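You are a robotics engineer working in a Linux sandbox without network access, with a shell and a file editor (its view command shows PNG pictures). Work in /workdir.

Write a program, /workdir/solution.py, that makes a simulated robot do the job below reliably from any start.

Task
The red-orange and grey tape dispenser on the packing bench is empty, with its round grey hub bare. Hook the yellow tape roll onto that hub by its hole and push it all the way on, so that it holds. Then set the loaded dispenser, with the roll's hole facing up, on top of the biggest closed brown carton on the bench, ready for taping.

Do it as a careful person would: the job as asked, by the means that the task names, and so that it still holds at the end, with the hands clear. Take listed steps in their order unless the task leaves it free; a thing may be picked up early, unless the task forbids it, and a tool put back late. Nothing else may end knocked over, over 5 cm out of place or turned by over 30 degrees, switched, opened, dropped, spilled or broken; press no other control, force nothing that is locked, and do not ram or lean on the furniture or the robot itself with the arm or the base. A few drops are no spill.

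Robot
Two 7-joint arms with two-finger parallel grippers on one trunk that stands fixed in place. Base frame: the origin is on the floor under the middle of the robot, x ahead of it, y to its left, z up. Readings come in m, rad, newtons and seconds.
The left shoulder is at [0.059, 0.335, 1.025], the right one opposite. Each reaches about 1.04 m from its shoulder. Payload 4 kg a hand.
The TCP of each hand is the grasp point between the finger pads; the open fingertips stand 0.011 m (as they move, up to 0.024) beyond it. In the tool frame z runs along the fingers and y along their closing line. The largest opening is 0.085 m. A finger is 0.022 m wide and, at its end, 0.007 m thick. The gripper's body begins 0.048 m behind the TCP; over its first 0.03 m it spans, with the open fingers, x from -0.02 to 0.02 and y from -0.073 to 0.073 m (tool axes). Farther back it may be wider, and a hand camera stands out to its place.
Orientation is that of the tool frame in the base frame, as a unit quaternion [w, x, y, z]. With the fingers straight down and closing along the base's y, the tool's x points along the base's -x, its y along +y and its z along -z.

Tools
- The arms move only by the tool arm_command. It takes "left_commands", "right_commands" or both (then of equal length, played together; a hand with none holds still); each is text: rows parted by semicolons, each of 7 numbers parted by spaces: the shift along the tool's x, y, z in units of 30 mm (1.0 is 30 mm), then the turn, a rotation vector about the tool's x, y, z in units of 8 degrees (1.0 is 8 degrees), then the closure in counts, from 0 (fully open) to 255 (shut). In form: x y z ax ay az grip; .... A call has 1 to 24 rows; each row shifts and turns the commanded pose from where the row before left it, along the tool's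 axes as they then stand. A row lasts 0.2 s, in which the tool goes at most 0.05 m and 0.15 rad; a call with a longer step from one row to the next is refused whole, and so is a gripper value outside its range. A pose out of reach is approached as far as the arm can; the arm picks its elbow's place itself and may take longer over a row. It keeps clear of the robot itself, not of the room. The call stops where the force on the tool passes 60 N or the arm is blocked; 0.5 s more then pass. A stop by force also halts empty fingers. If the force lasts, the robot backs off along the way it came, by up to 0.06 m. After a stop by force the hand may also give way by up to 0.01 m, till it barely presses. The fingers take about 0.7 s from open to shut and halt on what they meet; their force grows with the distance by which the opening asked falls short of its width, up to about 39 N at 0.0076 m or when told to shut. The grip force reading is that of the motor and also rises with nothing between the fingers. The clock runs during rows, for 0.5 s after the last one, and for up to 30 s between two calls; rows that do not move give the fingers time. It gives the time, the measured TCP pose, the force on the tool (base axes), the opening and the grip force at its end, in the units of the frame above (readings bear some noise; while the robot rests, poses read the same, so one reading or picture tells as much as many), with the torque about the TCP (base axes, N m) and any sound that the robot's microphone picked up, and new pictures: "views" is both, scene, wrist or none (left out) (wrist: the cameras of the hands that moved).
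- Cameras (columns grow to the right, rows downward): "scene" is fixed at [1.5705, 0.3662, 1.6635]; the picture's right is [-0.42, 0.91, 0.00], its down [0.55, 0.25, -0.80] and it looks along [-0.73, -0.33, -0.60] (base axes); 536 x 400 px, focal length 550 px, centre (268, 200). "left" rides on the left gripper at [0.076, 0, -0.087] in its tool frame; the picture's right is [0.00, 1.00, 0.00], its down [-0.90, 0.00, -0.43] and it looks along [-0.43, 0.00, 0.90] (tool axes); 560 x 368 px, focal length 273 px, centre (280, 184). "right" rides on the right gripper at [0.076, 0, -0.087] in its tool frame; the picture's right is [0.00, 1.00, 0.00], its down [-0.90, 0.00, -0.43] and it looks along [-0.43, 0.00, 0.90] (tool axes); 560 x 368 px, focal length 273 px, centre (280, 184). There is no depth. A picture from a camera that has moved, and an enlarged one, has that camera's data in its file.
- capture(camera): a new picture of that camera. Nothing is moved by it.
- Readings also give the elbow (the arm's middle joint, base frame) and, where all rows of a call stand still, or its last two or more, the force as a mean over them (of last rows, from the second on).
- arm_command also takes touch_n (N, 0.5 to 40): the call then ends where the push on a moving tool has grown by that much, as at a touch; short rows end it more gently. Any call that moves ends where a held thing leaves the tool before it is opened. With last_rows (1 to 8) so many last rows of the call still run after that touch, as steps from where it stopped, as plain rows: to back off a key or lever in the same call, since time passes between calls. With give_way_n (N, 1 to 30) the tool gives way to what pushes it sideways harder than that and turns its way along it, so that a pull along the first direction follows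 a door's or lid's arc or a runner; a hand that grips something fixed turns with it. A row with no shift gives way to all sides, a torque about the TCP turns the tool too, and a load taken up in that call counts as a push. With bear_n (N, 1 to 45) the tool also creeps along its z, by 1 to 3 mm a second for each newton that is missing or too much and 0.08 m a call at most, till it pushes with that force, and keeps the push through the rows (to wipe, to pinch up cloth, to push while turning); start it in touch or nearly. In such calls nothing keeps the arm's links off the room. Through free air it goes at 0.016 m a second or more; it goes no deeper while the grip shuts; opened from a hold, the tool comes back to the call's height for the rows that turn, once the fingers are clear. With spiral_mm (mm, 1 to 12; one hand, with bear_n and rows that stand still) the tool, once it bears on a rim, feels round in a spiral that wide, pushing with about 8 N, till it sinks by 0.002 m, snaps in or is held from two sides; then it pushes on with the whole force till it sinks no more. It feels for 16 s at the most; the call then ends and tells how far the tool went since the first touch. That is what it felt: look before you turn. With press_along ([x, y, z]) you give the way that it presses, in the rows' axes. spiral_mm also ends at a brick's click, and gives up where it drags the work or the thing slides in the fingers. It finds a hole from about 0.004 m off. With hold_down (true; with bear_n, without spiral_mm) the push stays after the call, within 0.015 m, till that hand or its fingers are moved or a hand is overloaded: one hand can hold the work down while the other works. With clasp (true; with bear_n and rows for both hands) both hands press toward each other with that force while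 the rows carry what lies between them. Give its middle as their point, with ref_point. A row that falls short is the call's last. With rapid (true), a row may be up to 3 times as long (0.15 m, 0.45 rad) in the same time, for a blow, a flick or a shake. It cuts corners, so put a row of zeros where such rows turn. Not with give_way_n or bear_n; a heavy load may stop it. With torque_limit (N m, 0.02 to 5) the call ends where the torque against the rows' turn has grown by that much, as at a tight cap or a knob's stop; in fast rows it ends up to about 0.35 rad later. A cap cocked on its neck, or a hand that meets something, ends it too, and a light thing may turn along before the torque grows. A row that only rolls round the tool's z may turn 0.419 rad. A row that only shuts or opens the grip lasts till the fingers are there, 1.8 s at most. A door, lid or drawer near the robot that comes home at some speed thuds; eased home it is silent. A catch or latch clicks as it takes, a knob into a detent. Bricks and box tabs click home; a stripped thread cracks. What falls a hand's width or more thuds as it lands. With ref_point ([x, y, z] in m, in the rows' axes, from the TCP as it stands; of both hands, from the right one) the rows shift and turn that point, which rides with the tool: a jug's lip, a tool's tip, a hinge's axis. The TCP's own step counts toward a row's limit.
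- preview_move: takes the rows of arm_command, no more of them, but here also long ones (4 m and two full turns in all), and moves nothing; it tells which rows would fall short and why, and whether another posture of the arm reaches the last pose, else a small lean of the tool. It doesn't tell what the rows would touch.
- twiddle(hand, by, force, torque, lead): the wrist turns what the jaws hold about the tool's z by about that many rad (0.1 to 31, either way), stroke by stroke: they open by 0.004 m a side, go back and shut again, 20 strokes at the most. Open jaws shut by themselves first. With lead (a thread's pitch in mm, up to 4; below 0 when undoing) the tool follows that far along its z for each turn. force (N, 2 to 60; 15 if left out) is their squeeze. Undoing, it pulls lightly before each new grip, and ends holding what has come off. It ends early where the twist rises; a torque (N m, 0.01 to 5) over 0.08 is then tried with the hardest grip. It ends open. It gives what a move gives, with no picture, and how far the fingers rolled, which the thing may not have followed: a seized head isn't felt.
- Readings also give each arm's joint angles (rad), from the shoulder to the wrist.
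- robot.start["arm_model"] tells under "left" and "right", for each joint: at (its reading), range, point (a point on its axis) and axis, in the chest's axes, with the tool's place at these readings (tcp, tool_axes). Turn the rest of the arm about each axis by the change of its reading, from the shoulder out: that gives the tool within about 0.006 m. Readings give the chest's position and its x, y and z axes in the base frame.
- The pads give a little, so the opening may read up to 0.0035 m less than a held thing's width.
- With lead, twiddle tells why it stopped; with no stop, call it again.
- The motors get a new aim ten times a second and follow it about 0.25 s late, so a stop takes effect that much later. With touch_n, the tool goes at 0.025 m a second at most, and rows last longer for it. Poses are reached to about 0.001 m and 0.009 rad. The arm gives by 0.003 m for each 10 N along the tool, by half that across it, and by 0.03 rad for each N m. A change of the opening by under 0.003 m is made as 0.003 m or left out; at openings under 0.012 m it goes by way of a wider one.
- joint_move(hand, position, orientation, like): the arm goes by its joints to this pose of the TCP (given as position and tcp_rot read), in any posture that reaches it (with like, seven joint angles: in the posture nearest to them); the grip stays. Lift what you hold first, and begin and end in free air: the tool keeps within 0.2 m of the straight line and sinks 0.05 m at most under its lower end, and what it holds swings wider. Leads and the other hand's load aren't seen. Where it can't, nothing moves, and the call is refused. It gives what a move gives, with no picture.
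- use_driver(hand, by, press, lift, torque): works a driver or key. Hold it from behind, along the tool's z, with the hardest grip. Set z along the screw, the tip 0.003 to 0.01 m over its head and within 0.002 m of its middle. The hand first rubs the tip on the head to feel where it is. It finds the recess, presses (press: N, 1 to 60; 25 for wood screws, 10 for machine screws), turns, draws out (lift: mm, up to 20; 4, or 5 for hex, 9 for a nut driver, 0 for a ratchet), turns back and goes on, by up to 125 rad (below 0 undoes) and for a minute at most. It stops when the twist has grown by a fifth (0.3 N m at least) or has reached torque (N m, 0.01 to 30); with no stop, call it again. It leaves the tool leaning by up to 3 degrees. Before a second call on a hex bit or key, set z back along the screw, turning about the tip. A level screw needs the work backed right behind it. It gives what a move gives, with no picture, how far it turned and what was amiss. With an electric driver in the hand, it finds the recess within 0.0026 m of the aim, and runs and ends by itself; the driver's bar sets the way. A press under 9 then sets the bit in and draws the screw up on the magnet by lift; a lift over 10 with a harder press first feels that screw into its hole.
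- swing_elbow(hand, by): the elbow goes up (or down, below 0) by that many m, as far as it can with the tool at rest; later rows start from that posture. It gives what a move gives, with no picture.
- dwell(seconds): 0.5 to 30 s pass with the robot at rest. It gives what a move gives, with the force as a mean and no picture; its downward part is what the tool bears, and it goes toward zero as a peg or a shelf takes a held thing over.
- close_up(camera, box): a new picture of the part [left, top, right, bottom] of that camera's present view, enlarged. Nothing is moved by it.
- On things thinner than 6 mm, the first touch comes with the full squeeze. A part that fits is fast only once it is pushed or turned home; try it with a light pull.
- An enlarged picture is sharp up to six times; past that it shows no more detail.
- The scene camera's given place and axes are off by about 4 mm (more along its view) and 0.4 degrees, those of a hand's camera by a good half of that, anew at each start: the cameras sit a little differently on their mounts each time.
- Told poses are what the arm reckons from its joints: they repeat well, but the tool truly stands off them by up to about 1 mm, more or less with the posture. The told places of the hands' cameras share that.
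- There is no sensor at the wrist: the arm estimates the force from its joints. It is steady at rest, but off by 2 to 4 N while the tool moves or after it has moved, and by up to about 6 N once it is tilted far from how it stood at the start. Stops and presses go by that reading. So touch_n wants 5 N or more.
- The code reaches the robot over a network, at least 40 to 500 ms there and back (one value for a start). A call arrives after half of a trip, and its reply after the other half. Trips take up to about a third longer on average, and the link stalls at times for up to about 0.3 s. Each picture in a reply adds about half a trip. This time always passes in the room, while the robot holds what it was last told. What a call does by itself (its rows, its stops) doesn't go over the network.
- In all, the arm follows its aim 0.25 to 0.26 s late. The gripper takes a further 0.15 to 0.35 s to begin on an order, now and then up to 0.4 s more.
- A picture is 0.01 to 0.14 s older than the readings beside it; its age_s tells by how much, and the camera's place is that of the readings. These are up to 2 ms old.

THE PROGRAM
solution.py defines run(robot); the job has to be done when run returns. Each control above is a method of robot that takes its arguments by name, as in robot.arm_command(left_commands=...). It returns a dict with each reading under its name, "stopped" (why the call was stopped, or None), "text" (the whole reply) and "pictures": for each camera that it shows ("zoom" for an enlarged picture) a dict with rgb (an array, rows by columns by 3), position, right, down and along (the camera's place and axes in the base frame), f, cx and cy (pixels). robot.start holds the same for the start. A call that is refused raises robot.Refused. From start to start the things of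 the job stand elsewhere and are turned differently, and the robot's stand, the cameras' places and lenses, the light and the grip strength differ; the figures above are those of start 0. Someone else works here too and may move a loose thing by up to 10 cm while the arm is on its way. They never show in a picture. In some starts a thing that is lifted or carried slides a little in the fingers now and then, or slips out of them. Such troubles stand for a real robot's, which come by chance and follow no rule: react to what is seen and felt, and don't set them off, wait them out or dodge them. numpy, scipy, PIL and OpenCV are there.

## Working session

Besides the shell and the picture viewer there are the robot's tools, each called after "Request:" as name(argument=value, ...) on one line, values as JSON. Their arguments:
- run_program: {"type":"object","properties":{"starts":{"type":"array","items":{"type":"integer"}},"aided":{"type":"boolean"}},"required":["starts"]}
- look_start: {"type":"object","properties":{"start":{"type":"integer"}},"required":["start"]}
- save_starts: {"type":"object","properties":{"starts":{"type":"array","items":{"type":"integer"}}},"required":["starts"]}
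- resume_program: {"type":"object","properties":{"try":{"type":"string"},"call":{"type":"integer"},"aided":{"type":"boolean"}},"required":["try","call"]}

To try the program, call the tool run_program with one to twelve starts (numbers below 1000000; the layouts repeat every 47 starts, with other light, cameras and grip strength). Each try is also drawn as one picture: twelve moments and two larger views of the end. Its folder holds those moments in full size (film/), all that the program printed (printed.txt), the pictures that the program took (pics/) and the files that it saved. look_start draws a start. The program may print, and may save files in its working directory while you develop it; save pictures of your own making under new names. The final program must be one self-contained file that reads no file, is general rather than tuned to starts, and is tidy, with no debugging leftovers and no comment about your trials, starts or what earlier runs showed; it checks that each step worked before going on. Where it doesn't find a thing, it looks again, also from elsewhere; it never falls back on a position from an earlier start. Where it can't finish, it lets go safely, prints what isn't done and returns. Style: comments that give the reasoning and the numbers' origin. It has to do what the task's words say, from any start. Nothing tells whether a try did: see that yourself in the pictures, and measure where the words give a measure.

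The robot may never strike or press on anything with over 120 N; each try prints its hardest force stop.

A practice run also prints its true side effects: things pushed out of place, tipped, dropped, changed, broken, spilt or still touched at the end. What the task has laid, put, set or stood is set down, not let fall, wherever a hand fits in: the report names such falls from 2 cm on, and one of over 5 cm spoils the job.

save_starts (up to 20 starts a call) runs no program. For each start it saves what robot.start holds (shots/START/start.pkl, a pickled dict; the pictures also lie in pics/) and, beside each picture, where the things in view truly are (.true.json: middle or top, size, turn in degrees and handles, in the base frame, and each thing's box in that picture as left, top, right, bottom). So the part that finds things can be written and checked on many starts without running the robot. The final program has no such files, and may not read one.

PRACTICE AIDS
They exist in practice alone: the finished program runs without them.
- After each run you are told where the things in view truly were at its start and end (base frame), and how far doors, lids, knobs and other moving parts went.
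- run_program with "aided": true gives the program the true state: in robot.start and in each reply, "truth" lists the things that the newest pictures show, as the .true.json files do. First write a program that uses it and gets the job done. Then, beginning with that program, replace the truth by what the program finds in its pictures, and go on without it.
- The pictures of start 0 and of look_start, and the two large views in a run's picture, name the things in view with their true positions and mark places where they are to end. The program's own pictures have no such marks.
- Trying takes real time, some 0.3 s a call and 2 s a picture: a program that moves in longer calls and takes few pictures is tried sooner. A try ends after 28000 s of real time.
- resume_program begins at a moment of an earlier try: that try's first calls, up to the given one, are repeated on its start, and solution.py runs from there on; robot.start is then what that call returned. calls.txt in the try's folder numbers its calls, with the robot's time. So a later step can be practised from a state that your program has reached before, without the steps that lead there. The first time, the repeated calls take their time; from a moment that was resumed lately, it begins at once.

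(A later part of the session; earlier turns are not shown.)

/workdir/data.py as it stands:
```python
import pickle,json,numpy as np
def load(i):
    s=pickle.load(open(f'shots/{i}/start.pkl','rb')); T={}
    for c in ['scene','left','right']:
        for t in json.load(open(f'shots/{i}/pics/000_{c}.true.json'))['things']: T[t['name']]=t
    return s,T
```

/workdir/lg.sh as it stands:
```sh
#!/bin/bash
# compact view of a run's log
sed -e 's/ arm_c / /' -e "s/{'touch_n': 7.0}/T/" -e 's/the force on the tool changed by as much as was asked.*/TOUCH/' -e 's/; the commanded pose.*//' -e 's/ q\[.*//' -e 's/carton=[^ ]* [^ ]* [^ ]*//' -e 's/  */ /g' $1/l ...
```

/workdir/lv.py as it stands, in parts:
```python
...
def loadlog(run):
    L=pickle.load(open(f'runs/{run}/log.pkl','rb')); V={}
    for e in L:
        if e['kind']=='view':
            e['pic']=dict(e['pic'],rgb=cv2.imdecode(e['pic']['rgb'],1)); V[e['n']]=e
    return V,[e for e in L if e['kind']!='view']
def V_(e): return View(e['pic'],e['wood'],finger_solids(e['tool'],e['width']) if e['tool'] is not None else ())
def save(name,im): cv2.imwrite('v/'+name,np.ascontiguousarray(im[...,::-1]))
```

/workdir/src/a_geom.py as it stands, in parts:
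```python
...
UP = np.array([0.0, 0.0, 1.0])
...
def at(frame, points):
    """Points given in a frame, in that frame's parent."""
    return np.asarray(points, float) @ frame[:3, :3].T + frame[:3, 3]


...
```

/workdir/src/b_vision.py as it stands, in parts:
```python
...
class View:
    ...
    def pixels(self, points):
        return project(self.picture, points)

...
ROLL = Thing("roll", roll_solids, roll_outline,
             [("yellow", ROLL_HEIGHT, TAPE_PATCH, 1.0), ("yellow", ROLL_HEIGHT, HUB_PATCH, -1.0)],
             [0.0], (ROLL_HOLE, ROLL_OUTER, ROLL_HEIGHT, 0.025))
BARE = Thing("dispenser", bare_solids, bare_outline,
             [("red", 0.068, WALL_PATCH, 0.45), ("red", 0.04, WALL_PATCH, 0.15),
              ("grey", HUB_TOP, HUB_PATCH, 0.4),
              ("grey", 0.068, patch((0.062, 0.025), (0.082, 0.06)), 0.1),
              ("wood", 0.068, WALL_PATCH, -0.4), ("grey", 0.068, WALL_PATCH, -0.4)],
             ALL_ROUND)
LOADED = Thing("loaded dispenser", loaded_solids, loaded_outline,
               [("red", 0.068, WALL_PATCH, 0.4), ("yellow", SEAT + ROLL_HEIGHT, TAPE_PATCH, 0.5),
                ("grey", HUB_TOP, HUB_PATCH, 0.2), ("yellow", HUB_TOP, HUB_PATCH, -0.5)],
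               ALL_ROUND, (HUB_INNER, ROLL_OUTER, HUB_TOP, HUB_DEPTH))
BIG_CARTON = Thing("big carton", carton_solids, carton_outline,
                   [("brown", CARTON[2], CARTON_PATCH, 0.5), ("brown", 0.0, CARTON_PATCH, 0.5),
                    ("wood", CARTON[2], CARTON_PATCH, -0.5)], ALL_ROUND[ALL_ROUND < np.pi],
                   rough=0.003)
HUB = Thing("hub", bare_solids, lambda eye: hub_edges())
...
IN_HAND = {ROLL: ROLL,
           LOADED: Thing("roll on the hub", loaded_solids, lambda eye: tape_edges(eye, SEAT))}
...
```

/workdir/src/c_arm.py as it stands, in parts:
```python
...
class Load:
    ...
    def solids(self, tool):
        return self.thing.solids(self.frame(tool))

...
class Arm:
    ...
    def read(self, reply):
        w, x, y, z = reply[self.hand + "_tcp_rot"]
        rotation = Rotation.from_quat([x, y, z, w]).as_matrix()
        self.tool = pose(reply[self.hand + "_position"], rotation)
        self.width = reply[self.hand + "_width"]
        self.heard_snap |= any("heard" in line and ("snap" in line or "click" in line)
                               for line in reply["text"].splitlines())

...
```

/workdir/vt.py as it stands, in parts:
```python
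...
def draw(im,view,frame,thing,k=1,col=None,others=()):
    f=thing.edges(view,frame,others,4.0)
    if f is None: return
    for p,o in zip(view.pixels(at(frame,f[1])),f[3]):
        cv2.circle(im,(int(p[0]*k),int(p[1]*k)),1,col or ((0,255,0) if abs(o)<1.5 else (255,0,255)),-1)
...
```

Request:
run_program(starts=[62,77,88,91,50,51], aided=true)

```text
start 62: the program ran to its end; ended at 272 s after 160 calls; force stops 0; side effects: none; picture: runs/020_start62/film.png
truly, at the start (base frame, m): dispenser hub middle [0.642, 0.152, 0.743], turned to -0.0 degrees (shut 0.0, open 360.0); tape dispenser middle [0.632, 0.133, 0.749], turned -175.0 degrees; big carton middle [0.955, -0.096, 0.775], turned -27.0 degrees; wide tape roll middle [0.72, 0.33, 0.74], turned -90.0 degrees
truly, at the end (base frame, m): dispenser hub middle [0.644, 0.154, 0.743], turned to -1.6 degrees (shut 0.0, open 360.0); tape dispenser middle [0.634, 0.135, 0.749], turned -175.0 degrees; big carton middle [0.955, -0.096, 0.775], turned -27.0 degrees; wide tape roll middle [0.644, 0.154, 0.743], turned -110.0 degrees; packing carton front flap middle [0.92, 0.515, 0.87], turned to 6.0 degrees (shut -90.0, open 60.0)
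truly, parts that move: dispenser hub turns from 0 (shut) to 360 (open) degrees: -0 at the start, -1.6 to 0.8 on the way, -1.6 at the end; packing carton front flap turns from -90 (shut) to 60 (open) degrees: 6 at the start, 6 to 6 on the way, 6 at the end; packing carton right flap turns from -90 (shut) to 60 (open) degrees: 5 at the start, 5 to 5 on the way, 5 at the end; packing carton left flap turns from -90 (shut) to 60 (open) degrees: 7 at the start, 7 to 7 on the way, 7 at the end; packing carton back flap turns from -90 (shut) to 60 (open) degrees: 4 at the start, 4 to 4 on the way, 4 at the end
Setback: the loaded dispenser doesn't stay in sight
Setback: the loaded dispenser doesn't stay in sight
Setback: the loaded dispenser doesn't stay in sight
Setback: the loaded dispenser doesn't stay in sight
Setback: the loaded dispenser doesn't stay in sight
Setback: the loaded dispenser doesn't stay in sight
Setback: the loaded dispenser doesn't stay in sight
Traceback (most recent call last):
  File "solution.py", line 1233, in run
    try: _run(_Proxy(robot))
         ~~~~^^^^^^^^^^^^^^^
  File "solution.py", line 1163, in run
    print("Not done, or not seen to be done:", ", ".join(TASKS[step.__name__] for step in steps))
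                                               ~~~~~~~~~^^^^^^^^^^^^^^^^^^^^^^^^^^^^^^^^^^^^^^^^
  File "solution.py", line 1163, in <genexpr>
    print("Not done, or not seen to be done:", ", ".join(TASKS[step.__name__] for step in steps))
                                                         ~~~~~^^^^^^^^^^^^^^^
KeyError: 'g'

start 77: the program ran to its end; ended at 88 s after 47 calls; force stops 0; side effects: none; picture: runs/020_start77/film.png
truly, at the start (base frame, m): dispenser hub middle [0.83, -0.119, 0.743], turned to -0.0 degrees (shut 0.0, open 360.0); tape dispenser middle [0.845, -0.104, 0.749], turned -13.0 degrees; big carton middle [0.715, -0.32, 0.775], turned -35.0 degrees; wide tape roll middle [0.67, 0.23, 0.74], turned -90.0 degrees
truly, at the end (base frame, m): dispenser hub middle [0.704, -0.313, 0.873], turned to 9.4 degrees (shut 0.0, open 360.0); tape dispenser middle [0.724, -0.304, 0.879], turned -34.0 degrees; big carton middle [0.715, -0.32, 0.775], turned -35.0 degrees; wide tape roll middle [0.704, -0.313, 0.873], turned -113.0 degrees; packing carton front flap middle [0.87, 0.415, 0.87], turned to 6.0 degrees (shut -90.0, open 60.0); packing carton right flap middle [0.93, 0.33, 0.866], turned to 5.0 degrees (shut -90.0, open 60.0); packing carton left flap middle [0.93, 0.5, 0.866], turned to 7.0 degrees (shut -90.0, open 60.0)
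truly, parts that move: dispenser hub turns from 0 (shut) to 360 (open) degrees: -0 at the start, -0 to 9.4 on the way, 9.4 at the end; packing carton front flap turns from -90 (shut) to 60 (open) degrees: 6 at the start, 6 to 6 on the way, 6 at the end; packing carton right flap turns from -90 (shut) to 60 (open) degrees: 5 at the start, 5 to 5 on the way, 5 at the end; packing carton left flap turns from -90 (shut) to 60 (open) degrees: 7 at the start, 7 to 7 on the way, 7 at the end; packing carton back flap turns from -90 (shut) to 60 (open) degrees: 4 at the start, 4 to 4 on the way, 4 at the end; sheet end turns from -120 (shut) to 120 (open) degrees: 0 at the start, 0 to 0 on the way, 0 at the end; sheet end turns from -120 (shut) to 120 (open) degrees: 0 at the start, 0 to 0 on the way, 0 at the end; sheet end turns from -120 (shut) to 120 (open) degrees: 0 at the start, 0 to 0 on the way, 0 at the end
Done: the loaded dispenser stands on the big carton.

start 88: the program ran to its end; ended at 284 s after 176 calls; force stops 0; side effects: none; picture: runs/020_start88/film.png
truly, at the start (base frame, m): dispenser hub middle [0.851, 0.009, 0.743], turned to -0.0 degrees (shut 0.0, open 360.0); tape dispenser middle [0.844, 0.029, 0.749], turned 52.0 degrees; big carton middle [0.856, -0.213, 0.775], turned 111.0 degrees
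truly, at the end (base frame, m): dispenser hub middle [0.866, -0.228, 0.873], turned to 7.2 degrees (shut 0.0, open 360.0); tape dispenser middle [0.853, -0.211, 0.879], turned 70.0 degrees; big carton middle [0.856, -0.213, 0.775], turned 111.0 degrees; wide tape roll middle [0.866, -0.228, 0.873], turned -91.0 degrees; packing carton front flap middle [0.87, 0.515, 0.87], turned to 6.0 degrees (shut -90.0, open 60.0); packing carton right flap middle [0.93, 0.43, 0.866], turned to 5.0 degrees (shut -90.0, open 60.0)
truly, parts that move: dispenser hub turns from 0 (shut) to 360 (open) degrees: -0 at the start, -0 to 7.2 on the way, 7.2 at the end; packing carton front flap turns from -90 (shut) to 60 (open) degrees: 6 at the start, 6 to 6 on the way, 6 at the end; packing carton right flap turns from -90 (shut) to 60 (open) degrees: 5 at the start, 5 to 5 on the way, 5 at the end; packing carton back flap turns from -90 (shut) to 60 (open) degrees: 4 at the start, 4 to 4 on the way, 4 at the end; packing carton left flap turns from -90 (shut) to 60 (open) degrees: 7 at the start, 7 to 7 on the way, 7 at the end; sheet end turns from -120 (shut) to 120 (open) degrees: 0 at the start, 0 to 0 on the way, 0 at the end; sheet end turns from -120 (shut) to 120 (open) degrees: 0 at the start, 0 to 0 on the way, 0 at the end; sheet end turns from -120 (shut) to 120 (open) degrees: -0 at the start, -0 to -0 on the way, -0 at the end
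Setback: the loaded dispenser doesn't stay in sight
Setback: the loaded dispenser doesn't stay in sight
Setback: the loaded dispenser doesn't stay in sight
Setback: the loaded dispenser doesn't stay in sight
Setback: the loaded dispenser doesn't stay in sight
Setback: the loaded dispenser doesn't stay in sight
Traceback (most recent call last):
  File "solution.py", line 1233, in run
    try: _run(_Proxy(robot))
         ~~~~^^^^^^^^^^^^^^^
  File "solution.py", line 1163, in run
    print("Not done, or not seen to be done:", ", ".join(TASKS[step.__name__] for step in steps))
                                               ~~~~~~~~~^^^^^^^^^^^^^^^^^^^^^^^^^^^^^^^^^^^^^^^^
  File "solution.py", line 1163, in <genexpr>
    print("Not done, or not seen to be done:", ", ".join(TASKS[step.__name__] for step in steps))
                                                         ~~~~~^^^^^^^^^^^^^^^
KeyError: 'g'

start 91: the program ran to its end; ended at 114 s after 64 calls; force stops 0; side effects: none; picture: runs/020_start91/film.png
truly, at the start (base frame, m): dispenser hub middle [0.933, 0.125, 0.743], turned to -0.0 degrees (shut 0.0, open 360.0); tape dispenser middle [0.914, 0.134, 0.749], turned 97.0 degrees; big carton middle [0.806, -0.309, 0.775], turned -3.0 degrees
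truly, at the end (base frame, m): dispenser hub middle [0.807, -0.321, 0.873], turned to 0.9 degrees (shut 0.0, open 360.0); tape dispenser middle [0.801, -0.301, 0.879], turned 51.0 degrees; big carton middle [0.806, -0.309, 0.775], turned -3.0 degrees; wide tape roll middle [0.807, -0.321, 0.873], turned -146.0 degrees; packing carton front flap middle [0.92, 0.465, 0.87], turned to 6.0 degrees (shut -90.0, open 60.0)
truly, parts that move: dispenser hub turns from 0 (shut) to 360 (open) degrees: -0 at the start, -1.1 to 5.4 on the way, 0.9 at the end; packing carton front flap turns from -90 (shut) to 60 (open) degrees: 6 at the start, 6 to 6 on the way, 6 at the end; packing carton right flap turns from -90 (shut) to 60 (open) degrees: 5 at the start, 5 to 5 on the way, 5 at the end; packing carton back flap turns from -90 (shut) to 60 (open) degrees: 4 at the start, 4 to 4 on the way, 4 at the end; packing carton left flap turns from -90 (shut) to 60 (open) degrees: 7 at the start, 7 to 7 on the way, 7 at the end; sheet end turns from -120 (shut) to 120 (open) degrees: 0 at the start, 0 to 0 on the way, 0 at the end; sheet end turns from -120 (shut) to 120 (open) degrees: 0 at the start, 0 to 0 on the way, 0 at the end; sheet end turns from -120 (shut) to 120 (open) degrees: -0 at the start, -0 to -0 on the way, -0 at the end
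Done: the loaded dispenser stands on the big carton.

start 50: the program ran to its end; ended at 114 s after 57 calls; force stops 0; side effects: none; picture: runs/020_start50/film.png
truly, at the start (base frame, m): dispenser hub middle [0.808, -0.019, 0.743], turned to -0.0 degrees (shut 0.0, open 360.0); tape dispenser middle [0.827, -0.029, 0.749], turned -84.0 degrees; big carton middle [0.74, -0.286, 0.775], turned 47.0 degrees
truly, at the end (base frame, m): dispenser hub middle [0.732, -0.277, 0.873], turned to -11.5 degrees (shut 0.0, open 360.0); tape dispenser middle [0.75, -0.288, 0.879], turned -89.0 degrees; big carton middle [0.74, -0.286, 0.775], turned 47.0 degrees; wide tape roll middle [0.732, -0.277, 0.873], turned -129.0 degrees; packing carton front flap middle [0.92, 0.415, 0.87], turned to 6.0 degrees (shut -90.0, open 60.0)
truly, parts that move: dispenser hub turns from 0 (shut) to 360 (open) degrees: -0 at the start, -11.5 to 1.1 on the way, -11.5 at the end; packing carton front flap turns from -90 (shut) to 60 (open) degrees: 6 at the start, 6 to 6 on the way, 6 at the end; packing carton right flap turns from -90 (shut) to 60 (open) degrees: 5 at the start, 5 to 5 on the way, 5 at the end; packing carton back flap turns from -90 (shut) to 60 (open) degrees: 4 at the start, 4 to 4 on the way, 4 at the end; packing carton left flap turns from -90 (shut) to 60 (open) degrees: 7 at the start, 7 to 7 on the way, 7 at the end
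Done: the loaded dispenser stands on the big carton.

start 51: the program ran to its end; ended at 122 s after 56 calls; force stops 0; side effects: none; picture: runs/020_start51/film.png
truly, at the start (base frame, m): dispenser hub middle [0.924, 0.094, 0.743], turned to -0.0 degrees (shut 0.0, open 360.0); tape dispenser middle [0.94, 0.08, 0.749], turned -99.0 degrees; big carton middle [0.643, -0.197, 0.775], turned -89.0 degrees; wide tape roll middle [0.72, 0.28, 0.74], turned -90.0 degrees
truly, at the end (base frame, m): dispenser hub middle [0.65, -0.183, 0.873], turned to -7.6 degrees (shut 0.0, open 360.0); tape dispenser middle [0.655, -0.203, 0.879], turned -133.0 degrees; big carton middle [0.643, -0.197, 0.775], turned -89.0 degrees; wide tape roll middle [0.65, -0.183, 0.873], turned -134.0 degrees; packing carton front flap middle [0.92, 0.465, 0.87], turned to 6.0 degrees (shut -90.0, open 60.0)
truly, parts that move: dispenser hub turns from 0 (shut) to 360 (open) degrees: -0 at the start, -7.6 to 1.2 on the way, -7.6 at the end; packing carton front flap turns from -90 (shut) to 60 (open) degrees: 6 at the start, 6 to 6 on the way, 6 at the end; packing carton right flap turns from -90 (shut) to 60 (open) degrees: 5 at the start, 5 to 5 on the way, 5 at the end; packing carton left flap turns from -90 (shut) to 60 (open) degrees: 7 at the start, 7 to 7 on the way, 7 at the end; packing carton back flap turns from -90 (shut) to 60 (open) degrees: 4 at the start, 4 to 4 on the way, 4 at the end; parcel scale tare button slides from 0 (shut) to 2 (open) mm: -0 at the start, -0 to -0 on the way, -0 at the end; sheet end turns from -120 (shut) to 120 (open) degrees: 0 at the start, 0 to 0 on the way, 0 at the end
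Done: the loaded dispenser stands on the big carton.
```

```bash
cd /workdir && python3 dg.py 020 | cut -c1-400; ./lg.sh runs/020_start62 | sed -n 1,110p | cut -c1-170
```

```text
020_start50 STtlPDtdlS hubs 1 snap 1 push [20, 30, 40, 40] tilt 0.5 F11.2 carton[48]0.53 []
020_start51 STtlPDtdlS hubs 1 snap 1 push [20, 30, 40] tilt 0.7 F4.0  []
020_start62 STtlPDtSDtSDtSDtSDtSDtSDtS hubs 1 snap 1 push [] tilt 2.6 F4.7 dispenser[31]0 dispenser[34]0 dispenser[37]0 dispenser[40]0 dispenser[51]0 dispenser[54]0 dispenser[57]0 dispenser[60]0 dispenser[70]0 dispenser[73]0 dispenser[76]0 dispenser[79]0 dispenser[89]0 dispenser[92]0 dispenser[94]0 dispenser[97]0 dispenser[107]0 dispenser[110]0 dispenser[113]0 dispenser[115]0 dispenser[125]0 dispe
020_start77 STtlPDtdlS hubs 1 snap 1 push [] tilt 1.1 F5.2  []
020_start88 STtlPDtdlSDtSDtSDtSDtSDtSDtS hubs 1 snap 1 push [] tilt 7.9 F4.3 dispenser[55]0 dispenser[59]0 dispenser[62]0 dispenser[65]0 dispenser[76]0 dispenser[79]0 dispenser[82]0 dispenser[85]0 dispenser[96]0 dispenser[100]0 dispenser[103]0 dispenser[106]0 dispenser[117]0 dispenser[121]0 dispenser[124]0 dispenser[127]0 dispenser[138]0 dispenser[142]0 dispenser[145]0 dispenser[148]0 dispenser[15
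020_start91 STtlPDMtdltdlS hubs 1 snap 1 push [] tilt 2.5 F4.2 dispenser[46]0.64 hub[54]0.64 []
[1] t4.6 left joint r1 p[0.5698, 0.3603, 1.0801] F[0.2, -0.6, -0.7] w0.0851
[2] t8.9 right joint r1 p[0.5699, -0.3606, 1.0803] F[0.3, 1.4, -0.2] w0.0851
== survey
[3] capture scene roll=[0.72, 0.33, 0.74]/-90.0/0 dispenser=[0.632, 0.133, 0.749]/-175.0/0 
[4] capture left roll=[0.72, 0.33, 0.74]/-90.0/0 dispenser=[0.632, 0.133, 0.749]/-175.0/0 
[5] capture right roll=[0.72, 0.33, 0.74]/-90.0/0 dispenser=[0.632, 0.133, 0.749]/-175.0/0 
 find [3] loaded dispenser q0.00 [0.6411 0.148 0.71 ] yaw -174 tilt 0.0 err [-0.9 -4. 0. ]
 find [4] loaded dispenser q0.00 [0.6394 0.1469 0.71 ] yaw -175 tilt 0.0 err [-2.6 -5.1 0. ]
 find [5] loaded dispenser q0.00 [0.6344 0.1571 0.71 ] yaw -171 tilt 0.0 err [-7.6 5.1 0. ]
 find [3] dispenser q0.92 [0.6415 0.1479 0.71 ] yaw -175 tilt 0.0 err [-0.5 -4.1 0. ]
 find [4] dispenser q0.87 [0.6389 0.1468 0.71 ] yaw -175 tilt 0.0 err [-3.1 -5.2 0. ]
 find [5] dispenser q0.54 [0.6394 0.1531 0.71 ] yaw -175 tilt 0.0 err [-2.6 1.1 0. ]
 find [3] roll q0.79 [0.7197 0.3251 0.71 ] yaw 11 tilt 0.0 err [-0.3 -4.9 0. ]
 find [4] roll q0.88 [0.7172 0.3262 0.71 ] yaw 8 tilt 0.0 err [-2.8 -3.8 0. ]
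 find [3] big carton q0.94 [ 0.9547 -0.1015 0.71 ] yaw 153 tilt 0.0 err [-0.3 -5.5 -0. ]
 find [4] big carton q0.45 [1.0332 0.5194 0.71 ] yaw 1 tilt 0.0 err [ 78.2 615.4 0. ]
 find [5] big carton q0.68 [ 0.955 -0.0963 0.71 ] yaw 153 tilt 0.0 err [-0. -0.3 -0. ]
== thread_roll
== take
[6] t20.1 left r8 p[0.7137, 0.3721, 0.8325] F[-1.0, -1.4, -0.5] w0.0851
[7] t21.4 left r1 p[0.7135, 0.3721, 0.8322] F[-1.0, -1.4, -0.5] w0.0453
[8] capture left roll=[0.72, 0.33, 0.74]/-90.0/0 dispenser=[0.632, 0.133, 0.749]/-175.0/0 
 fit [8] roll q0.97 [0.7184 0.3255 0.71 ] yaw -30 tilt 0.0 err [-1.6 -4.5 0. ]
[9] t22.6 left r2 p[0.7131, 0.3724, 0.8125] F[-0.9, -0.3, -0.1] w0.0453
[10] t25.3 left r11 T p[0.7136, 0.3716, 0.7727] F[-1.6, -1.1, 0.2] w0.0453
[11] t26.7 left r1 p[0.7136, 0.3716, 0.7728] F[-1.0, -0.7, 1.2] w0.0232
[12] t27.8 left r3 p[0.7137, 0.3718, 0.7926] F[-0.6, -1.5, -2.6] w0.0232
[13] t29.1 left r3 p[0.7131, 0.3714, 0.862] F[-0.6, -0.2, -4.7] w0.0232
[14] t32.4 left r13 p[0.5872, 0.0752, 0.8753] F[-1.1, -1.1, -3.1] w0.0232
[15] capture left roll=[0.58, 0.03, 0.842]/-108.0/0 dispenser=[0.632, 0.133, 0.749]/-175.0/0 
 fit [15] roll q0.99 [0.5782 0.026 0.8148] yaw -48 tilt 0.2 err [-1.9 -4. 2.8]
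 fit [15] roll q0.99 [0.5782 0.026 0.8149] yaw -49 tilt 0.3 err [-1.9 -4. 2.9]
 fit [15] dispenser q0.82 [0.6406 0.1518 0.7103] yaw -174 tilt 0.0 err [-1.4 -0.2 0.3]
 fit [15] hub q0.99 [0.6403 0.1498 0.7137] yaw -174 tilt 0.0 err [-1.7 -2.2 3.7]
[16] t34.5 left r6 p[0.6505, 0.1988, 0.8768] F[-1.4, -1.7, -3.3] w0.0228
[17] capture left roll=[0.644, 0.152, 0.843]/-108.0/3 dispenser=[0.632, 0.133, 0.749]/-175.0/0 
 fit [17] roll q0.97 [0.6429 0.1479 0.8159] yaw -51 tilt 2.5 err [-2.4 -3.8 2.9]
 fit [17] roll q0.98 [0.643 0.1479 0.8159] yaw -51 tilt 2.6 err [-2.3 -3.8 2.9]
[18] t36.0 left r3 p[0.6511, 0.2, 0.8546] F[0.2, -2.0, -4.7] w0.0228
[19] t40.5 left r21 T p[0.6521, 0.2014, 0.8041] F[0.8, -1.2, -1.7] w0.0228
 ! stopped in row 20 (left hand): TOUCH
[20] t41.2 left r1 p[0.652, 0.1998, 0.8064] F[0.5, -2.1, -1.9] w0.0228
== let_go
[21] t42.4 left r1 p[0.6515, 0.2005, 0.8071] F[0.0, -2.6, 0.0] w0.0453
[22] t43.7 left r4 p[0.652, 0.2009, 0.8676] F[1.3, -0.3, 0.2] w0.0453
== push_home
[23] t46.0 left r7 p[0.5696, 0.3579, 1.0804] F[2.0, 2.0, 0.9] w0.0453
[24] t49.6 right r15 p[0.6434, 0.1544, 0.8464] F[-0.7, 1.4, 0.1] w0.0851
[25] capture right roll=[0.644, 0.154, 0.742]/-109.0/0 dispenser=[0.634, 0.135, 0.749]/-175.0/0 
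 fit [25] roll q0.97 [0.6418 0.1531 0.7089] yaw -174 tilt 0.0 err [-2.2 -0.9 -3.1]
[26] t51.1 right r4 p[0.6449, 0.1568, 0.7975] F[-1.0, 0.8, 1.1] w0.0851
[27] t53.1 right r8 T p[0.6451, 0.1569, 0.7886] F[-0.1, 0.0, 1.6] w0.0851
 ! heard: snap
 ! stopped in row 7 (right hand): TOUCH
[28] t54.5 right r4 p[0.6438, 0.157, 0.8478] F[-1.0, 0.9, -0.9] w0.0851
== deliver
== take
[29] t56.9 right r4 p[0.6028, 0.1714, 0.8433] F[-2.1, 0.2, -0.6] w0.0851
[30] t58.2 right r1 p[0.6028, 0.1716, 0.8432] F[-1.9, 0.0, -0.5] w0.0552
[31] capture right roll=[0.644, 0.154, 0.743]/-110.0/0 dispenser=[0.634, 0.135, 0.749]/-175.0/0 
 fit [31] loaded dispenser q0.00 [0.6426 0.1532 0.71 ] yaw -146 tilt 0.0 err [-1.4 -0.8 0. ]
[32] capture scene roll=[0.644, 0.154, 0.743]/-110.0/0 dispenser=[0.634, 0.135, 0.749]/-175.0/0 
 find [32] loaded dispenser q0.85 [0.6406 0.1496 0.71 ] yaw -175 tilt 0.0 err [-3.4 -4.4 0. ]
[33] t60.6 right r1 p[0.6035, 0.1724, 0.8432] F[-1.8, -0.7, 0.1] w0.0552
[34] capture right roll=[0.644, 0.154, 0.743]/-110.0/0 dispenser=[0.634, 0.135, 0.749]/-175.0/0 
 fit [34] loaded dispenser q0.00 [0.6426 0.153 0.71 ] yaw -148 tilt 0.0 err [-1.4 -1. 0. ]
[35] capture scene roll=[0.644, 0.154, 0.743]/-110.0/0 dispenser=[0.634, 0.135, 0.749]/-175.0/0 
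 find [35] loaded dispenser q0.83 [0.6408 0.1496 0.71 ] yaw -175 tilt 0.0 err [-3.2 -4.4 0. ]
[36] t62.9 right r1 p[0.6037, 0.1719, 0.8429] F[-2.1, -0.4, 0.0] w0.0552
[37] capture right roll=[0.644, 0.154, 0.743]/-110.0/0 dispenser=[0.634, 0.135, 0.749]/-175.0/0 
 fit [37] loaded dispenser q0.00 [0.6427 0.153 0.71 ] yaw -147 tilt 0.0 err [-1.3 -1. 0. ]
[38] capture scene roll=[0.644, 0.154, 0.743]/-110.0/0 dispenser=[0.634, 0.135, 0.749]/-175.0/0 
 find [38] loaded dispenser q0.83 [0.6409 0.1495 0.71 ] yaw -175 tilt 0.0 err [-3.1 -4.5 0. ]
[39] t65.5 right r1 p[0.6037, 0.1719, 0.8429] F[-1.9, -0.5, 0.0] w0.0552
[40] capture right roll=[0.644, 0.154, 0.743]/-110.0/0 dispenser=[0.634, 0.135, 0.749]/-175.0/0 
 fit [40] loaded dispenser q0.00 [0.6426 0.153 0.71 ] yaw -148 tilt 0.0 err [-1.4 -1. 0. ]
[41] capture scene roll=[0.644, 0.154, 0.743]/-110.0/0 dispenser=[0.634, 0.135, 0.749]/-175.0/0 
 find [41] loaded dispenser q0.82 [0.6407 0.1496 0.71 ] yaw -175 tilt 0.0 err [-3.3 -4.4 0. ]
Setback: the loaded dispenser doesn't stay in sight
== stand_back
[42] t68.1 left r1 p[0.57, 0.3579, 1.0798] F[2.5, 0.2, 0.2] w0.0851
== stand_back
[43] t69.6 right r5 p[0.6039, 0.172, 0.9302] F[-1.5, 0.7, -0.5] w0.0552
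[44] t73.0 right r14 p[0.5691, -0.3594, 1.08] F[0.6, 1.9, 0.6] w0.0552
[45] t74.1 right r1 p[0.5695, -0.3599, 1.0805] F[0.0, 1.3, 0.8] w0.0851
== survey
[46] capture scene roll=[0.644, 0.154, 0.743]/-110.0/0 dispenser=[0.634, 0.135, 0.749]/-175.0/0 
[47] capture left roll=[0.644, 0.154, 0.743]/-110.0/0 dispenser=[0.634, 0.135, 0.749]/-175.0/0 
[48] capture right roll=[0.644, 0.154, 0.743]/-110.0/0 dispenser=[0.634, 0.135, 0.749]/-175.0/0 
 find [46] loaded dispenser q0.85 [0.6414 0.1497 0.71 ] yaw -175 tilt 0.0 err [-2.6 -4.3 0. ]
 find [47] loaded dispenser q0.79 [0.6416 0.1478 0.71 ] yaw -175 tilt 0.0 err [-2.4 -6.2 0. ]
 find [48] loaded dispenser q0.60 [0.6401 0.1569 0.71 ] yaw -174 tilt 0.0 err [-3.9 2.9 0. ]
 find [46] big carton q0.93 [ 0.9547 -0.1014 0.71 ] yaw 153 tilt 0.0 err [-0.3 -5.4 -0. ]
 find [47] big carton q0.55 [ 0.9546 -0.1049 0.71 ] yaw 154 tilt 0.0 err [-0.4 -8.9 -0. ]
 find [48] big carton q0.69 [ 0.9552 -0.0962 0.71 ] yaw 153 tilt 0.0 err [ 0.2 -0.2 -0. ]
== deliver
== take
[49] t88.4 right r15 p[0.6047, 0.1711, 0.8428] F[-0.5, 1.7, 0.7] w0.0851
[50] t90.5 right r1 p[0.6037, 0.1715, 0.8434] F[-0.3, 0.4, 0.5] w0.0552
[51] capture right roll=[0.644, 0.154, 0.743]/-110.0/0 dispenser=[0.634, 0.135, 0.749]/-175.0/0 
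 fit [51] loaded dispenser q0.00 [0.6425 0.153 0.71 ] yaw -147 tilt 0.0 err [-1.5 -1. -0. ]
[52] capture scene roll=[0.644, 0.154, 0.743]/-110.0/0 dispenser=[0.634, 0.135, 0.749]/-175.0/0 
 find [52] loaded dispenser q0.82 [0.6408 0.1495 0.71 ] yaw -175 tilt 0.0 err [-3.2 -4.5 0. ]
[53] t93.6 right r1 p[0.6037, 0.1716, 0.8436] F[-0.3, 0.4, 0.6] w0.0552
[54] capture right roll=[0.644, 0.154, 0.743]/-110.0/0 dispenser=[0.634, 0.135, 0.749]/-175.0/0 
 fit [54] loaded dispenser q0.00 [0.6426 0.153 0.71 ] yaw -146 tilt 0.0 err [-1.4 -1. 0. ]
[55] capture scene roll=[0.644, 0.154, 0.743]/-110.0/0 dispenser=[0.634, 0.135, 0.749]/-175.0/0 
 find [55] loaded dispenser q0.83 [0.6411 0.1496 0.71 ] yaw -175 tilt 0.0 err [-2.9 -4.4 0. ]
[56] t96.6 right r1 p[0.6037, 0.1716, 0.8436] F[-0.4, 0.4, 0.4] w0.0552
[57] capture right roll=[0.644, 0.154, 0.743]/-110.0/0 dispenser=[0.634, 0.135, 0.749]/-175.0/0 
```

```bash
cd /workdir && ./lg.sh runs/020_start88 | grep -v '^\[.*t[0-9]' | sed -n 20,75p | cut -c1-170; ./lg.sh runs/020_start88 | tail -75 | cut -c1-170
```

```text
[15] capture left roll=[0.893, 0.135, 0.844]/-114.0/0 dispenser=[0.844, 0.029, 0.749]/52.0/0 
 fit [15] roll q0.98 [0.8922 0.1365 0.8127] yaw 18 tilt 0.2 err [-0.9 1.6 -1.3]
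 fit [15] roll q0.98 [0.8922 0.1365 0.8127] yaw 17 tilt 0.3 err [-0.9 1.6 -1.3]
 fit [15] dispenser q1.00 [0.8502 0.0101 0.7097] yaw 52 tilt 0.0 err [-0.8 1.1 -0.3]
 fit [15] hub q1.00 [0.8502 0.0101 0.7097] yaw 52 tilt 0.0 err [-0.8 1.1 -0.3]
[17] capture left roll=[0.855, 0.007, 0.843]/-115.0/8 dispenser=[0.844, 0.029, 0.749]/52.0/0 
 fit [17] roll q0.99 [0.8579 0.0067 0.8122] yaw 18 tilt 7.9 err [-0.9 1.3 -1.1]
 fit [17] roll q0.99 [0.8579 0.0067 0.8122] yaw 18 tilt 7.9 err [-0.9 1.4 -1. ]
 ! stopped in row 21 (left hand): TOUCH
== let_go
== push_home
[25] capture right roll=[0.85, 0.007, 0.742]/-115.0/0 dispenser=[0.843, 0.027, 0.749]/51.0/0 
 fit [25] roll q1.00 [0.8519 0.0079 0.7096] yaw 52 tilt 0.0 err [ 1.9 0.9 -2.4]
 ! heard: snap
 ! stopped in row 8 (right hand): TOUCH
== deliver
== take
[33] capture right roll=[0.85, 0.007, 0.743]/-116.0/0 dispenser=[0.843, 0.027, 0.749]/51.0/0 
 fit [33] loaded dispenser q0.97 [0.8517 0.008 0.71 ] yaw 52 tilt 0.0 err [ 1.7 1. -0. ]
[40] capture right roll=[0.871, -0.22, 0.896]/-91.0/1 dispenser=[0.858, -0.203, 0.902]/71.0/1 
 fit [40] roll on the hub q0.99 [ 0.872 -0.2195 0.8614] yaw 78 tilt 1.4 err [ 1.4 1.1 -0.7]
 fit [40] roll on the hub q0.99 [ 0.872 -0.2195 0.8613] yaw 78 tilt 1.3 err [ 1.4 1.1 -0.7]
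[41] capture scene roll=[0.87, -0.221, 0.894]/-91.0/1 dispenser=[0.857, -0.204, 0.9]/71.0/1 
 fit [41] roll on the hub q0.67 [ 0.8751 -0.212 0.8614] yaw 78 tilt 1.4 err [5.6 9.6 0.3]
 fit [41] big carton q0.89 [ 0.8635 -0.2057 0.71 ] yaw 110 tilt 0.0 err [ 7.5 7.3 -0. ]
== set_down
 ! stopped in row 9 (right hand): TOUCH
== let_go
== stand_back
== stand_back
== survey
[49] capture scene roll=[0.866, -0.228, 0.873]/-91.0/0 dispenser=[0.853, -0.211, 0.879]/70.0/0 
[50] capture left roll=[0.866, -0.228, 0.873]/-91.0/0 dispenser=[0.853, -0.211, 0.879]/70.0/0 
[51] capture right roll=[0.866, -0.228, 0.873]/-91.0/0 dispenser=[0.853, -0.211, 0.879]/70.0/0 
 find [49] loaded dispenser q0.74 [ 0.8599 -0.3571 0.71 ] yaw 72 tilt 0.0 err [ -6.1 -129.1 -130. ]
 find [50] loaded dispenser q0.00 [ 0.9904 -0.2722 0.71 ] yaw 122 tilt 0.0 err [ 124.4 -44.2 -130. ]
 find [51] loaded dispenser q0.70 [ 0.8718 -0.2262 0.838 ] yaw 62 tilt 0.0 err [ 5.8 1.8 -2. ]
 find [49] big carton q0.73 [ 0.8628 -0.206 0.71 ] yaw 110 tilt 0.0 err [ 6.8 7. -0. ]
 find [50] big carton q0.64 [ 0.8542 -0.2121 0.71 ] yaw 110 tilt 0.0 err [-1.8 0.9 -0. ]
 find [51] big carton q0.80 [ 0.8571 -0.2121 0.71 ] yaw 111 tilt 0.0 err [ 1.1 0.9 -0. ]
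== deliver
== take
[55] capture right roll=[0.866, -0.228, 0.873]/-91.0/0 dispenser=[0.853, -0.211, 0.879]/70.0/0 
 fit [55] loaded dispenser q0.00 [ 0.8599 -0.3571 0.71 ] yaw 72 tilt 0.0 err [ -6.1 -129.1 -130. ]
[56] capture scene roll=[0.866, -0.228, 0.873]/-91.0/0 dispenser=[0.853, -0.211, 0.879]/70.0/0 
 find [56] loaded dispenser q0.79 [ 0.8542 -0.3623 0.71 ] yaw 67 tilt 0.0 err [ -11.8 -134.3 -130. ]
[59] capture right roll=[0.866, -0.228, 0.873]/-91.0/0 dispenser=[0.853, -0.211, 0.879]/70.0/0 
 fit [59] loaded dispenser q0.00 [ 0.8542 -0.3623 0.71 ] yaw 67 tilt 0.0 err [ -11.8 -134.3 -130. ]
[60] capture scene roll=[0.866, -0.228, 0.873]/-91.0/0 dispenser=[0.853, -0.211, 0.879]/70.0/0 
 find [60] loaded dispenser q0.80 [ 0.8545 -0.3627 0.71 ] yaw 66 tilt 0.0 err [ -11.5 -134.7 -130. ]
[62] capture right roll=[0.866, -0.228, 0.873]/-91.0/0 dispenser=[0.853, -0.211, 0.879]/70.0/0 
 fit [62] loaded dispenser q0.00 [ 0.8545 -0.3627 0.71 ] yaw 66 tilt 0.0 err [ -11.5 -134.7 -130. ]
[63] capture scene roll=[0.866, -0.228, 0.873]/-91.0/0 dispenser=[0.853, -0.211, 0.879]/70.0/0 
 find [63] loaded dispenser q0.79 [ 0.8542 -0.3627 0.71 ] yaw 66 tilt 0.0 err [ -11.8 -134.7 -130. ]
[65] capture right roll=[0.866, -0.228, 0.873]/-91.0/0 dispenser=[0.853, -0.211, 0.879]/70.0/0 
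 fit [65] loaded dispenser q0.00 [ 0.8542 -0.3627 0.71 ] yaw 66 tilt 0.0 err [ -11.8 -134.7 -130. ]
[148] capture right roll=[0.866, -0.228, 0.873]/-91.0/0 dispenser=[0.853, -0.211, 0.879]/70.0/0 
 fit [148] loaded dispenser q0.00 [ 0.8543 -0.3626 0.71 ] yaw 67 tilt 0.0 err [ -11.7 -134.6 -130. ]
[149] capture scene roll=[0.866, -0.228, 0.873]/-91.0/0 dispenser=[0.853, -0.211, 0.879]/70.0/0 
 find [149] loaded dispenser q0.82 [ 0.8545 -0.3628 0.71 ] yaw 66 tilt 0.0 err [ -11.5 -134.8 -130. ]
Setback: the loaded dispenser doesn't stay in sight
== stand_back
== stand_back
[150] t249.1 right r5 p[0.8718, -0.4001, 0.9294] F[0.1, 0.9, -0.2] w0.0553
[151] t251.6 right r9 p[0.5676, -0.3619, 1.0787] F[0.3, 1.2, 0.4] w0.0553
[152] t252.8 right r1 p[0.5694, -0.3618, 1.079] F[-0.1, 1.2, 0.7] w0.0852
== survey
[153] capture scene roll=[0.866, -0.228, 0.873]/-91.0/0 dispenser=[0.853, -0.211, 0.879]/70.0/0 
[154] capture left roll=[0.866, -0.228, 0.873]/-91.0/0 dispenser=[0.853, -0.211, 0.879]/70.0/0 
[155] capture right roll=[0.866, -0.228, 0.873]/-91.0/0 dispenser=[0.853, -0.211, 0.879]/70.0/0 
 find [153] loaded dispenser q0.75 [ 0.8599 -0.357 0.71 ] yaw 72 tilt 0.0 err [ -6.1 -129. -130. ]
 find [154] loaded dispenser q0.00 [ 0.9909 -0.2695 0.71 ] yaw 119 tilt 0.0 err [ 124.9 -41.5 -130. ]
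 find [155] loaded dispenser q0.65 [ 0.872 -0.226 0.838] yaw 62 tilt 0.0 err [ 6. 2. -2.]
 find [153] big carton q0.76 [ 0.8629 -0.206 0.71 ] yaw 110 tilt 0.0 err [ 6.9 7. -0. ]
 find [154] big carton q0.64 [ 0.8542 -0.2122 0.71 ] yaw 110 tilt 0.0 err [-1.8 0.8 -0. ]
 find [155] big carton q0.79 [ 0.8575 -0.2122 0.71 ] yaw 111 tilt 0.0 err [ 1.5 0.8 -0. ]
== deliver
== take
[156] t264.2 right r10 p[0.8817, -0.3934, 0.864] F[0.5, 0.6, 0.1] w0.0852
[157] t265.8 right r1 p[0.8816, -0.3917, 0.8432] F[0.9, 1.0, 0.2] w0.0852
[158] t267.2 right r1 p[0.8816, -0.3917, 0.8432] F[0.9, 1.0, 0.1] w0.0553
[159] capture right roll=[0.866, -0.228, 0.873]/-91.0/0 dispenser=[0.853, -0.211, 0.879]/70.0/0 
 fit [159] loaded dispenser q0.00 [ 0.8599 -0.357 0.71 ] yaw 72 tilt 0.0 err [ -6.1 -129. -130. ]
[160] capture scene roll=[0.866, -0.228, 0.873]/-91.0/0 dispenser=[0.853, -0.211, 0.879]/70.0/0 
 find [160] loaded dispenser q0.79 [ 0.8542 -0.3623 0.71 ] yaw 67 tilt 0.0 err [ -11.8 -134.3 -130. ]
[161] t269.9 right r2 p[0.8728, -0.3988, 0.8428] F[0.2, 0.3, 0.0] w0.0553
[162] t270.8 right r1 p[0.8729, -0.399, 0.8429] F[0.2, 0.3, 0.1] w0.0553
[163] capture right roll=[0.866, -0.228, 0.873]/-91.0/0 dispenser=[0.853, -0.211, 0.879]/70.0/0 
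 fit [163] loaded dispenser q0.00 [ 0.8542 -0.3623 0.71 ] yaw 67 tilt 0.0 err [ -11.8 -134.3 -130. ]
[164] capture scene roll=[0.866, -0.228, 0.873]/-91.0/0 dispenser=[0.853, -0.211, 0.879]/70.0/0 
 find [164] loaded dispenser q0.81 [ 0.8545 -0.3625 0.71 ] yaw 66 tilt 0.0 err [ -11.5 -134.5 -130. ]
[165] t273.7 right r1 p[0.8724, -0.3998, 0.8431] F[-0.1, 0.7, -0.1] w0.0553
[166] capture right roll=[0.866, -0.228, 0.873]/-91.0/0 dispenser=[0.853, -0.211, 0.879]/70.0/0 
 fit [166] loaded dispenser q0.00 [ 0.8545 -0.3625 0.71 ] yaw 66 tilt 0.0 err [ -11.5 -134.5 -130. ]
[167] capture scene roll=[0.866, -0.228, 0.873]/-91.0/0 dispenser=[0.853, -0.211, 0.879]/70.0/0 
 find [167] loaded dispenser q0.79 [ 0.8542 -0.3625 0.71 ] yaw 67 tilt 0.0 err [ -11.8 -134.5 -130. ]
[168] t276.2 right r1 p[0.8724, -0.4, 0.843] F[0.3, 1.5, -0.9] w0.0553
[169] capture right roll=[0.866, -0.228, 0.873]/-91.0/0 dispenser=[0.853, -0.211, 0.879]/70.0/0 
 fit [169] loaded dispenser q0.00 [ 0.8542 -0.3625 0.71 ] yaw 67 tilt 0.0 err [ -11.8 -134.5 -130. ]
[170] capture scene roll=[0.866, -0.228, 0.873]/-91.0/0 dispenser=[0.853, -0.211, 0.879]/70.0/0 
 find [170] loaded dispenser q0.79 [ 0.8544 -0.3626 0.71 ] yaw 66 tilt 0.0 err [ -11.6 -134.6 -130. ]
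Setback: the loaded dispenser doesn't stay in sight
== stand_back
== stand_back
[171] t279.6 right r5 p[0.8721, -0.4003, 0.9294] F[0.2, -0.1, -0.7] w0.0553
[172] t282.2 right r9 p[0.5686, -0.361, 1.0789] F[0.2, 1.0, 0.0] w0.0553
[173] t283.6 right r1 p[0.5689, -0.3611, 1.0788] F[0.1, 1.0, -0.2] w0.0852
== survey
[174] capture scene roll=[0.866, -0.228, 0.873]/-91.0/0 dispenser=[0.853, -0.211, 0.879]/70.0/0 
[175] capture left roll=[0.866, -0.228, 0.873]/-91.0/0 dispenser=[0.853, -0.211, 0.879]/70.0/0 
[176] capture right roll=[0.866, -0.228, 0.873]/-91.0/0 dispenser=[0.853, -0.211, 0.879]/70.0/0 
 find [174] loaded dispenser q0.75 [ 0.8599 -0.3571 0.71 ] yaw 72 tilt 0.0 err [ -6.1 -129.1 -130. ]
 find [175] loaded dispenser q0.00 [ 0.9908 -0.2694 0.71 ] yaw 120 tilt 0.0 err [ 124.8 -41.4 -130. ]
 find [176] loaded dispenser q0.70 [ 0.8725 -0.2262 0.838 ] yaw 63 tilt 0.0 err [ 6.5 1.8 -2. ]
 find [174] big carton q0.74 [ 0.8627 -0.206 0.71 ] yaw 110 tilt 0.0 err [6.7 7. 0. ]
 find [175] big carton q0.60 [ 0.8557 -0.2114 0.71 ] yaw 111 tilt 0.0 err [-0.3 1.6 -0. ]
 find [176] big carton q0.78 [ 0.8572 -0.212 0.71 ] yaw 111 tilt 0.0 err [ 1.2 1. -0. ]
== stand_back
== stand_back
Traceback (most recent call last):
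 File "solution.py", line 1233, in run
 try: _run(_Proxy(robot))
 ~~~~^^^^^^^^^^^^^^^
 File "solution.py", line 1163, in run
 print("Not done, or not seen to be done:", ", ".join(TASKS[step.__name__] for step in steps))
 ~~~~~~~~~^^^^^^^^^^^^^^^^^^^^^^^^^^^^^^^^^^^^^^^^
 File "solution.py", line 1163, in <genexpr>
 print("Not done, or not seen to be done:", ", ".join(TASKS[step.__name__] for step in steps))
 ~~~~~^^^^^^^^^^^^^^^
KeyError: 'g'
```

```bash
cd /workdir && cat lv.py; cat vt.py | head -60; ls runs/020_start62/pics | head -20
```

```text
exec(open('vt.py').read())
def loadlog(run):
    L=pickle.load(open(f'runs/{run}/log.pkl','rb')); V={}
    for e in L:
        if e['kind']=='view':
            e['pic']=dict(e['pic'],rgb=cv2.imdecode(e['pic']['rgb'],1)); V[e['n']]=e
    return V,[e for e in L if e['kind']!='view']
def V_(e): return View(e['pic'],e['wood'],finger_solids(e['tool'],e['width']) if e['tool'] is not None else ())
def save(name,im): cv2.imwrite('v/'+name,np.ascontiguousarray(im[...,::-1]))
import pickle,time,sys,json,glob,os
exec(''.join(open(f).read() for f in sorted(glob.glob('src/[a-y]_*.py'))))
from data import load
def qmat(q): return Rotation.from_quat([q[1],q[2],q[3],q[0]]).as_matrix()
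def mkview(o,cam,wood):
    hid=[]
    if cam!='scene': hid=finger_solids(pose(o[cam+'_position'],qmat(o[cam+'_tcp_rot'])),o[cam+'_width'])
    return View(o['pictures'][cam],wood,hid)
def draw(im,view,frame,thing,k=1,col=None,others=()):
    f=thing.edges(view,frame,others,4.0)
    if f is None: return
    for p,o in zip(view.pixels(at(frame,f[1])),f[3]):
        cv2.circle(im,(int(p[0]*k),int(p[1]*k)),1,col or ((0,255,0) if abs(o)<1.5 else (255,0,255)),-1)
def wrap(a,m=360): return (a+m/2)%m-m/2
000_left.json
000_left.png
000_right.json
000_right.png
000_scene.json
000_scene.png
004_scene.json
004_scene.png
005_left.json
005_left.png
006_right.json
006_right.png
010_left.json
010_left.png
019_left.json
019_left.png
021_left.json
021_left.png
031_right.json
031_right.png
```

```bash
cd /workdir && cat > s1.py <<'EOF'
exec(open('lv.py').read())
import sys
run=sys.argv[1]; ns=[int(a) for a in sys.argv[2:]]
V,F=loadlog(run); ims=[]
TH={t.name:t for t in (ROLL,BARE,LOADED,BIG_CARTON,HUB,IN_HAND[LOADED])}
for n in ns:
    e=V[n]; v=V_(e); k=1.5
    im=cv2.resize(e['pic']['rgb'],None,fx=k,fy=k,interpolation=cv2.INTER_CUBIC)
    for f in F:
        if f['n']==n: draw(im,v,f['frame'],TH[f['thing']],k)
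    ims.append(cv2.copyMakeBorder(im,0,600-im.shape[0],0,840-im.shape[1],cv2.BORDER_CONSTANT))
while len(ims)%2: ims.append(ims[0]*0)
save('s.png',np.vstack([np.hstack(ims[i:i+2]) for i in range(0,len(ims),2)]))
EOF
python3 s1.py 020_start62 25 31
```

```text
(no output)
```

View /workdir/v/s.png

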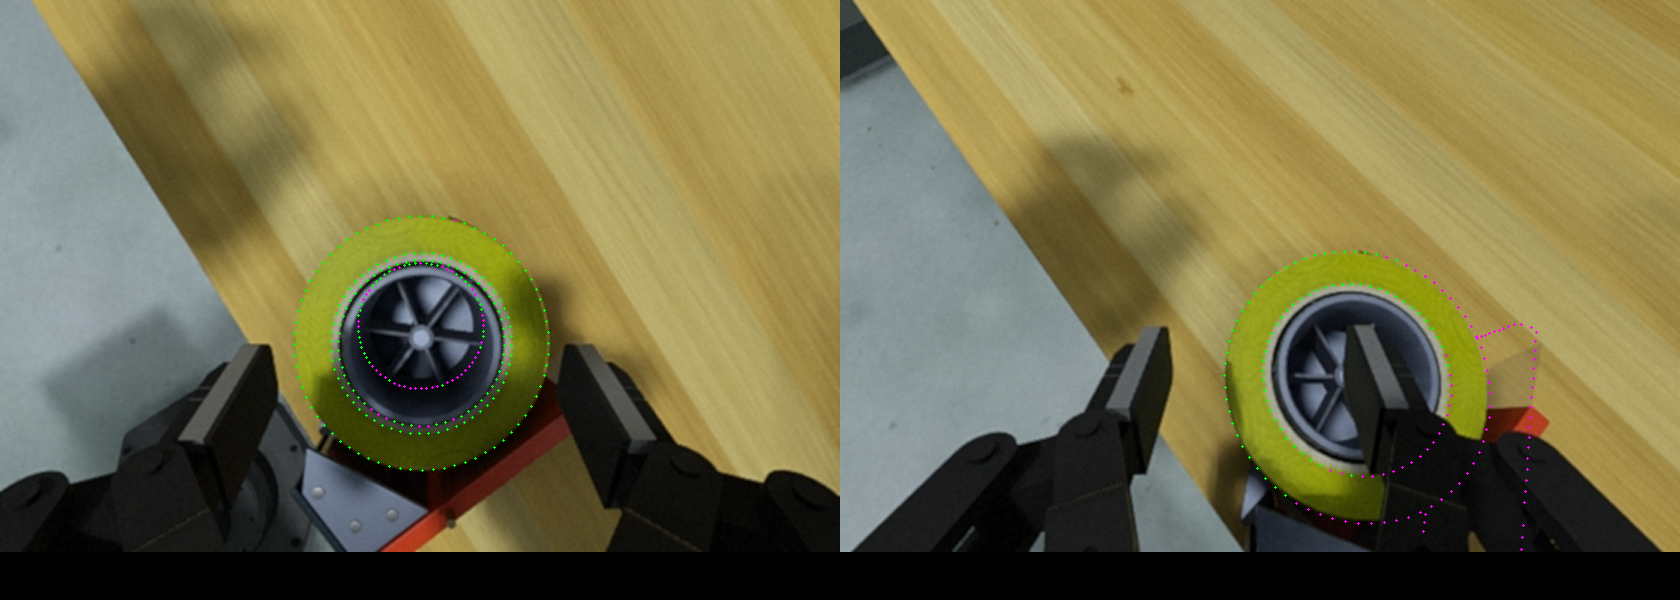

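```bash
cd /workdir && cat > s2.py <<'EOF'
exec(open('lv.py').read())
import sys
ims=[]
for a in sys.argv[1:]:
    run,n=a.split(':'); n=int(n); V,F=loadlog(run)
    e=V[n]; v=V_(e); k=4
    TH={t.name:t for t in (ROLL,BARE,LOADED,BIG_CARTON,HUB,IN_HAND[LOADED])}
    im=cv2.resize(e['pic']['rgb'],None,fx=k,fy=k,interpolation=cv2.INTER_CUBIC)
    oth=[s for nm,f in e['loads'] for s in TH[nm].solids(f)]
    for f in F:
        if f['n']==n: draw(im,v,f['frame'],TH[f['thing']],k,others=oth if f['thing']=='big carton' else ()); c=v.pixels(at(f['frame'],UP*0.1))*k
    im=cv2.copyMakeBorder(im,400,400,400,400,cv2.BORDER_CONSTANT); c=(c+400).astype(int)
    ims.append(im[c[1]-280:c[1]+280,c[0]-280:c[0]+280])
save('s.png',np.hstack(ims))
EOF
grep -n "big carton q" runs/016_start15/log.txt runs/016_start28/log.txt | grep fit; python3 s2.py 020_start50:48 016_start15:44 016_start28:53
```

```text
runs/016_start15/log.txt:90:      fit [44] big carton q0.62 [ 0.9601 -0.0929  0.71  ] yaw 153 tilt 0.0 err [ 5.1  3.1 -0. ]
runs/016_start28/log.txt:95:      fit [53] big carton q0.55 [ 0.9387 -0.1451  0.71  ] yaw 169 tilt 0.0 err [-4.3  7.9 -0. ]
```

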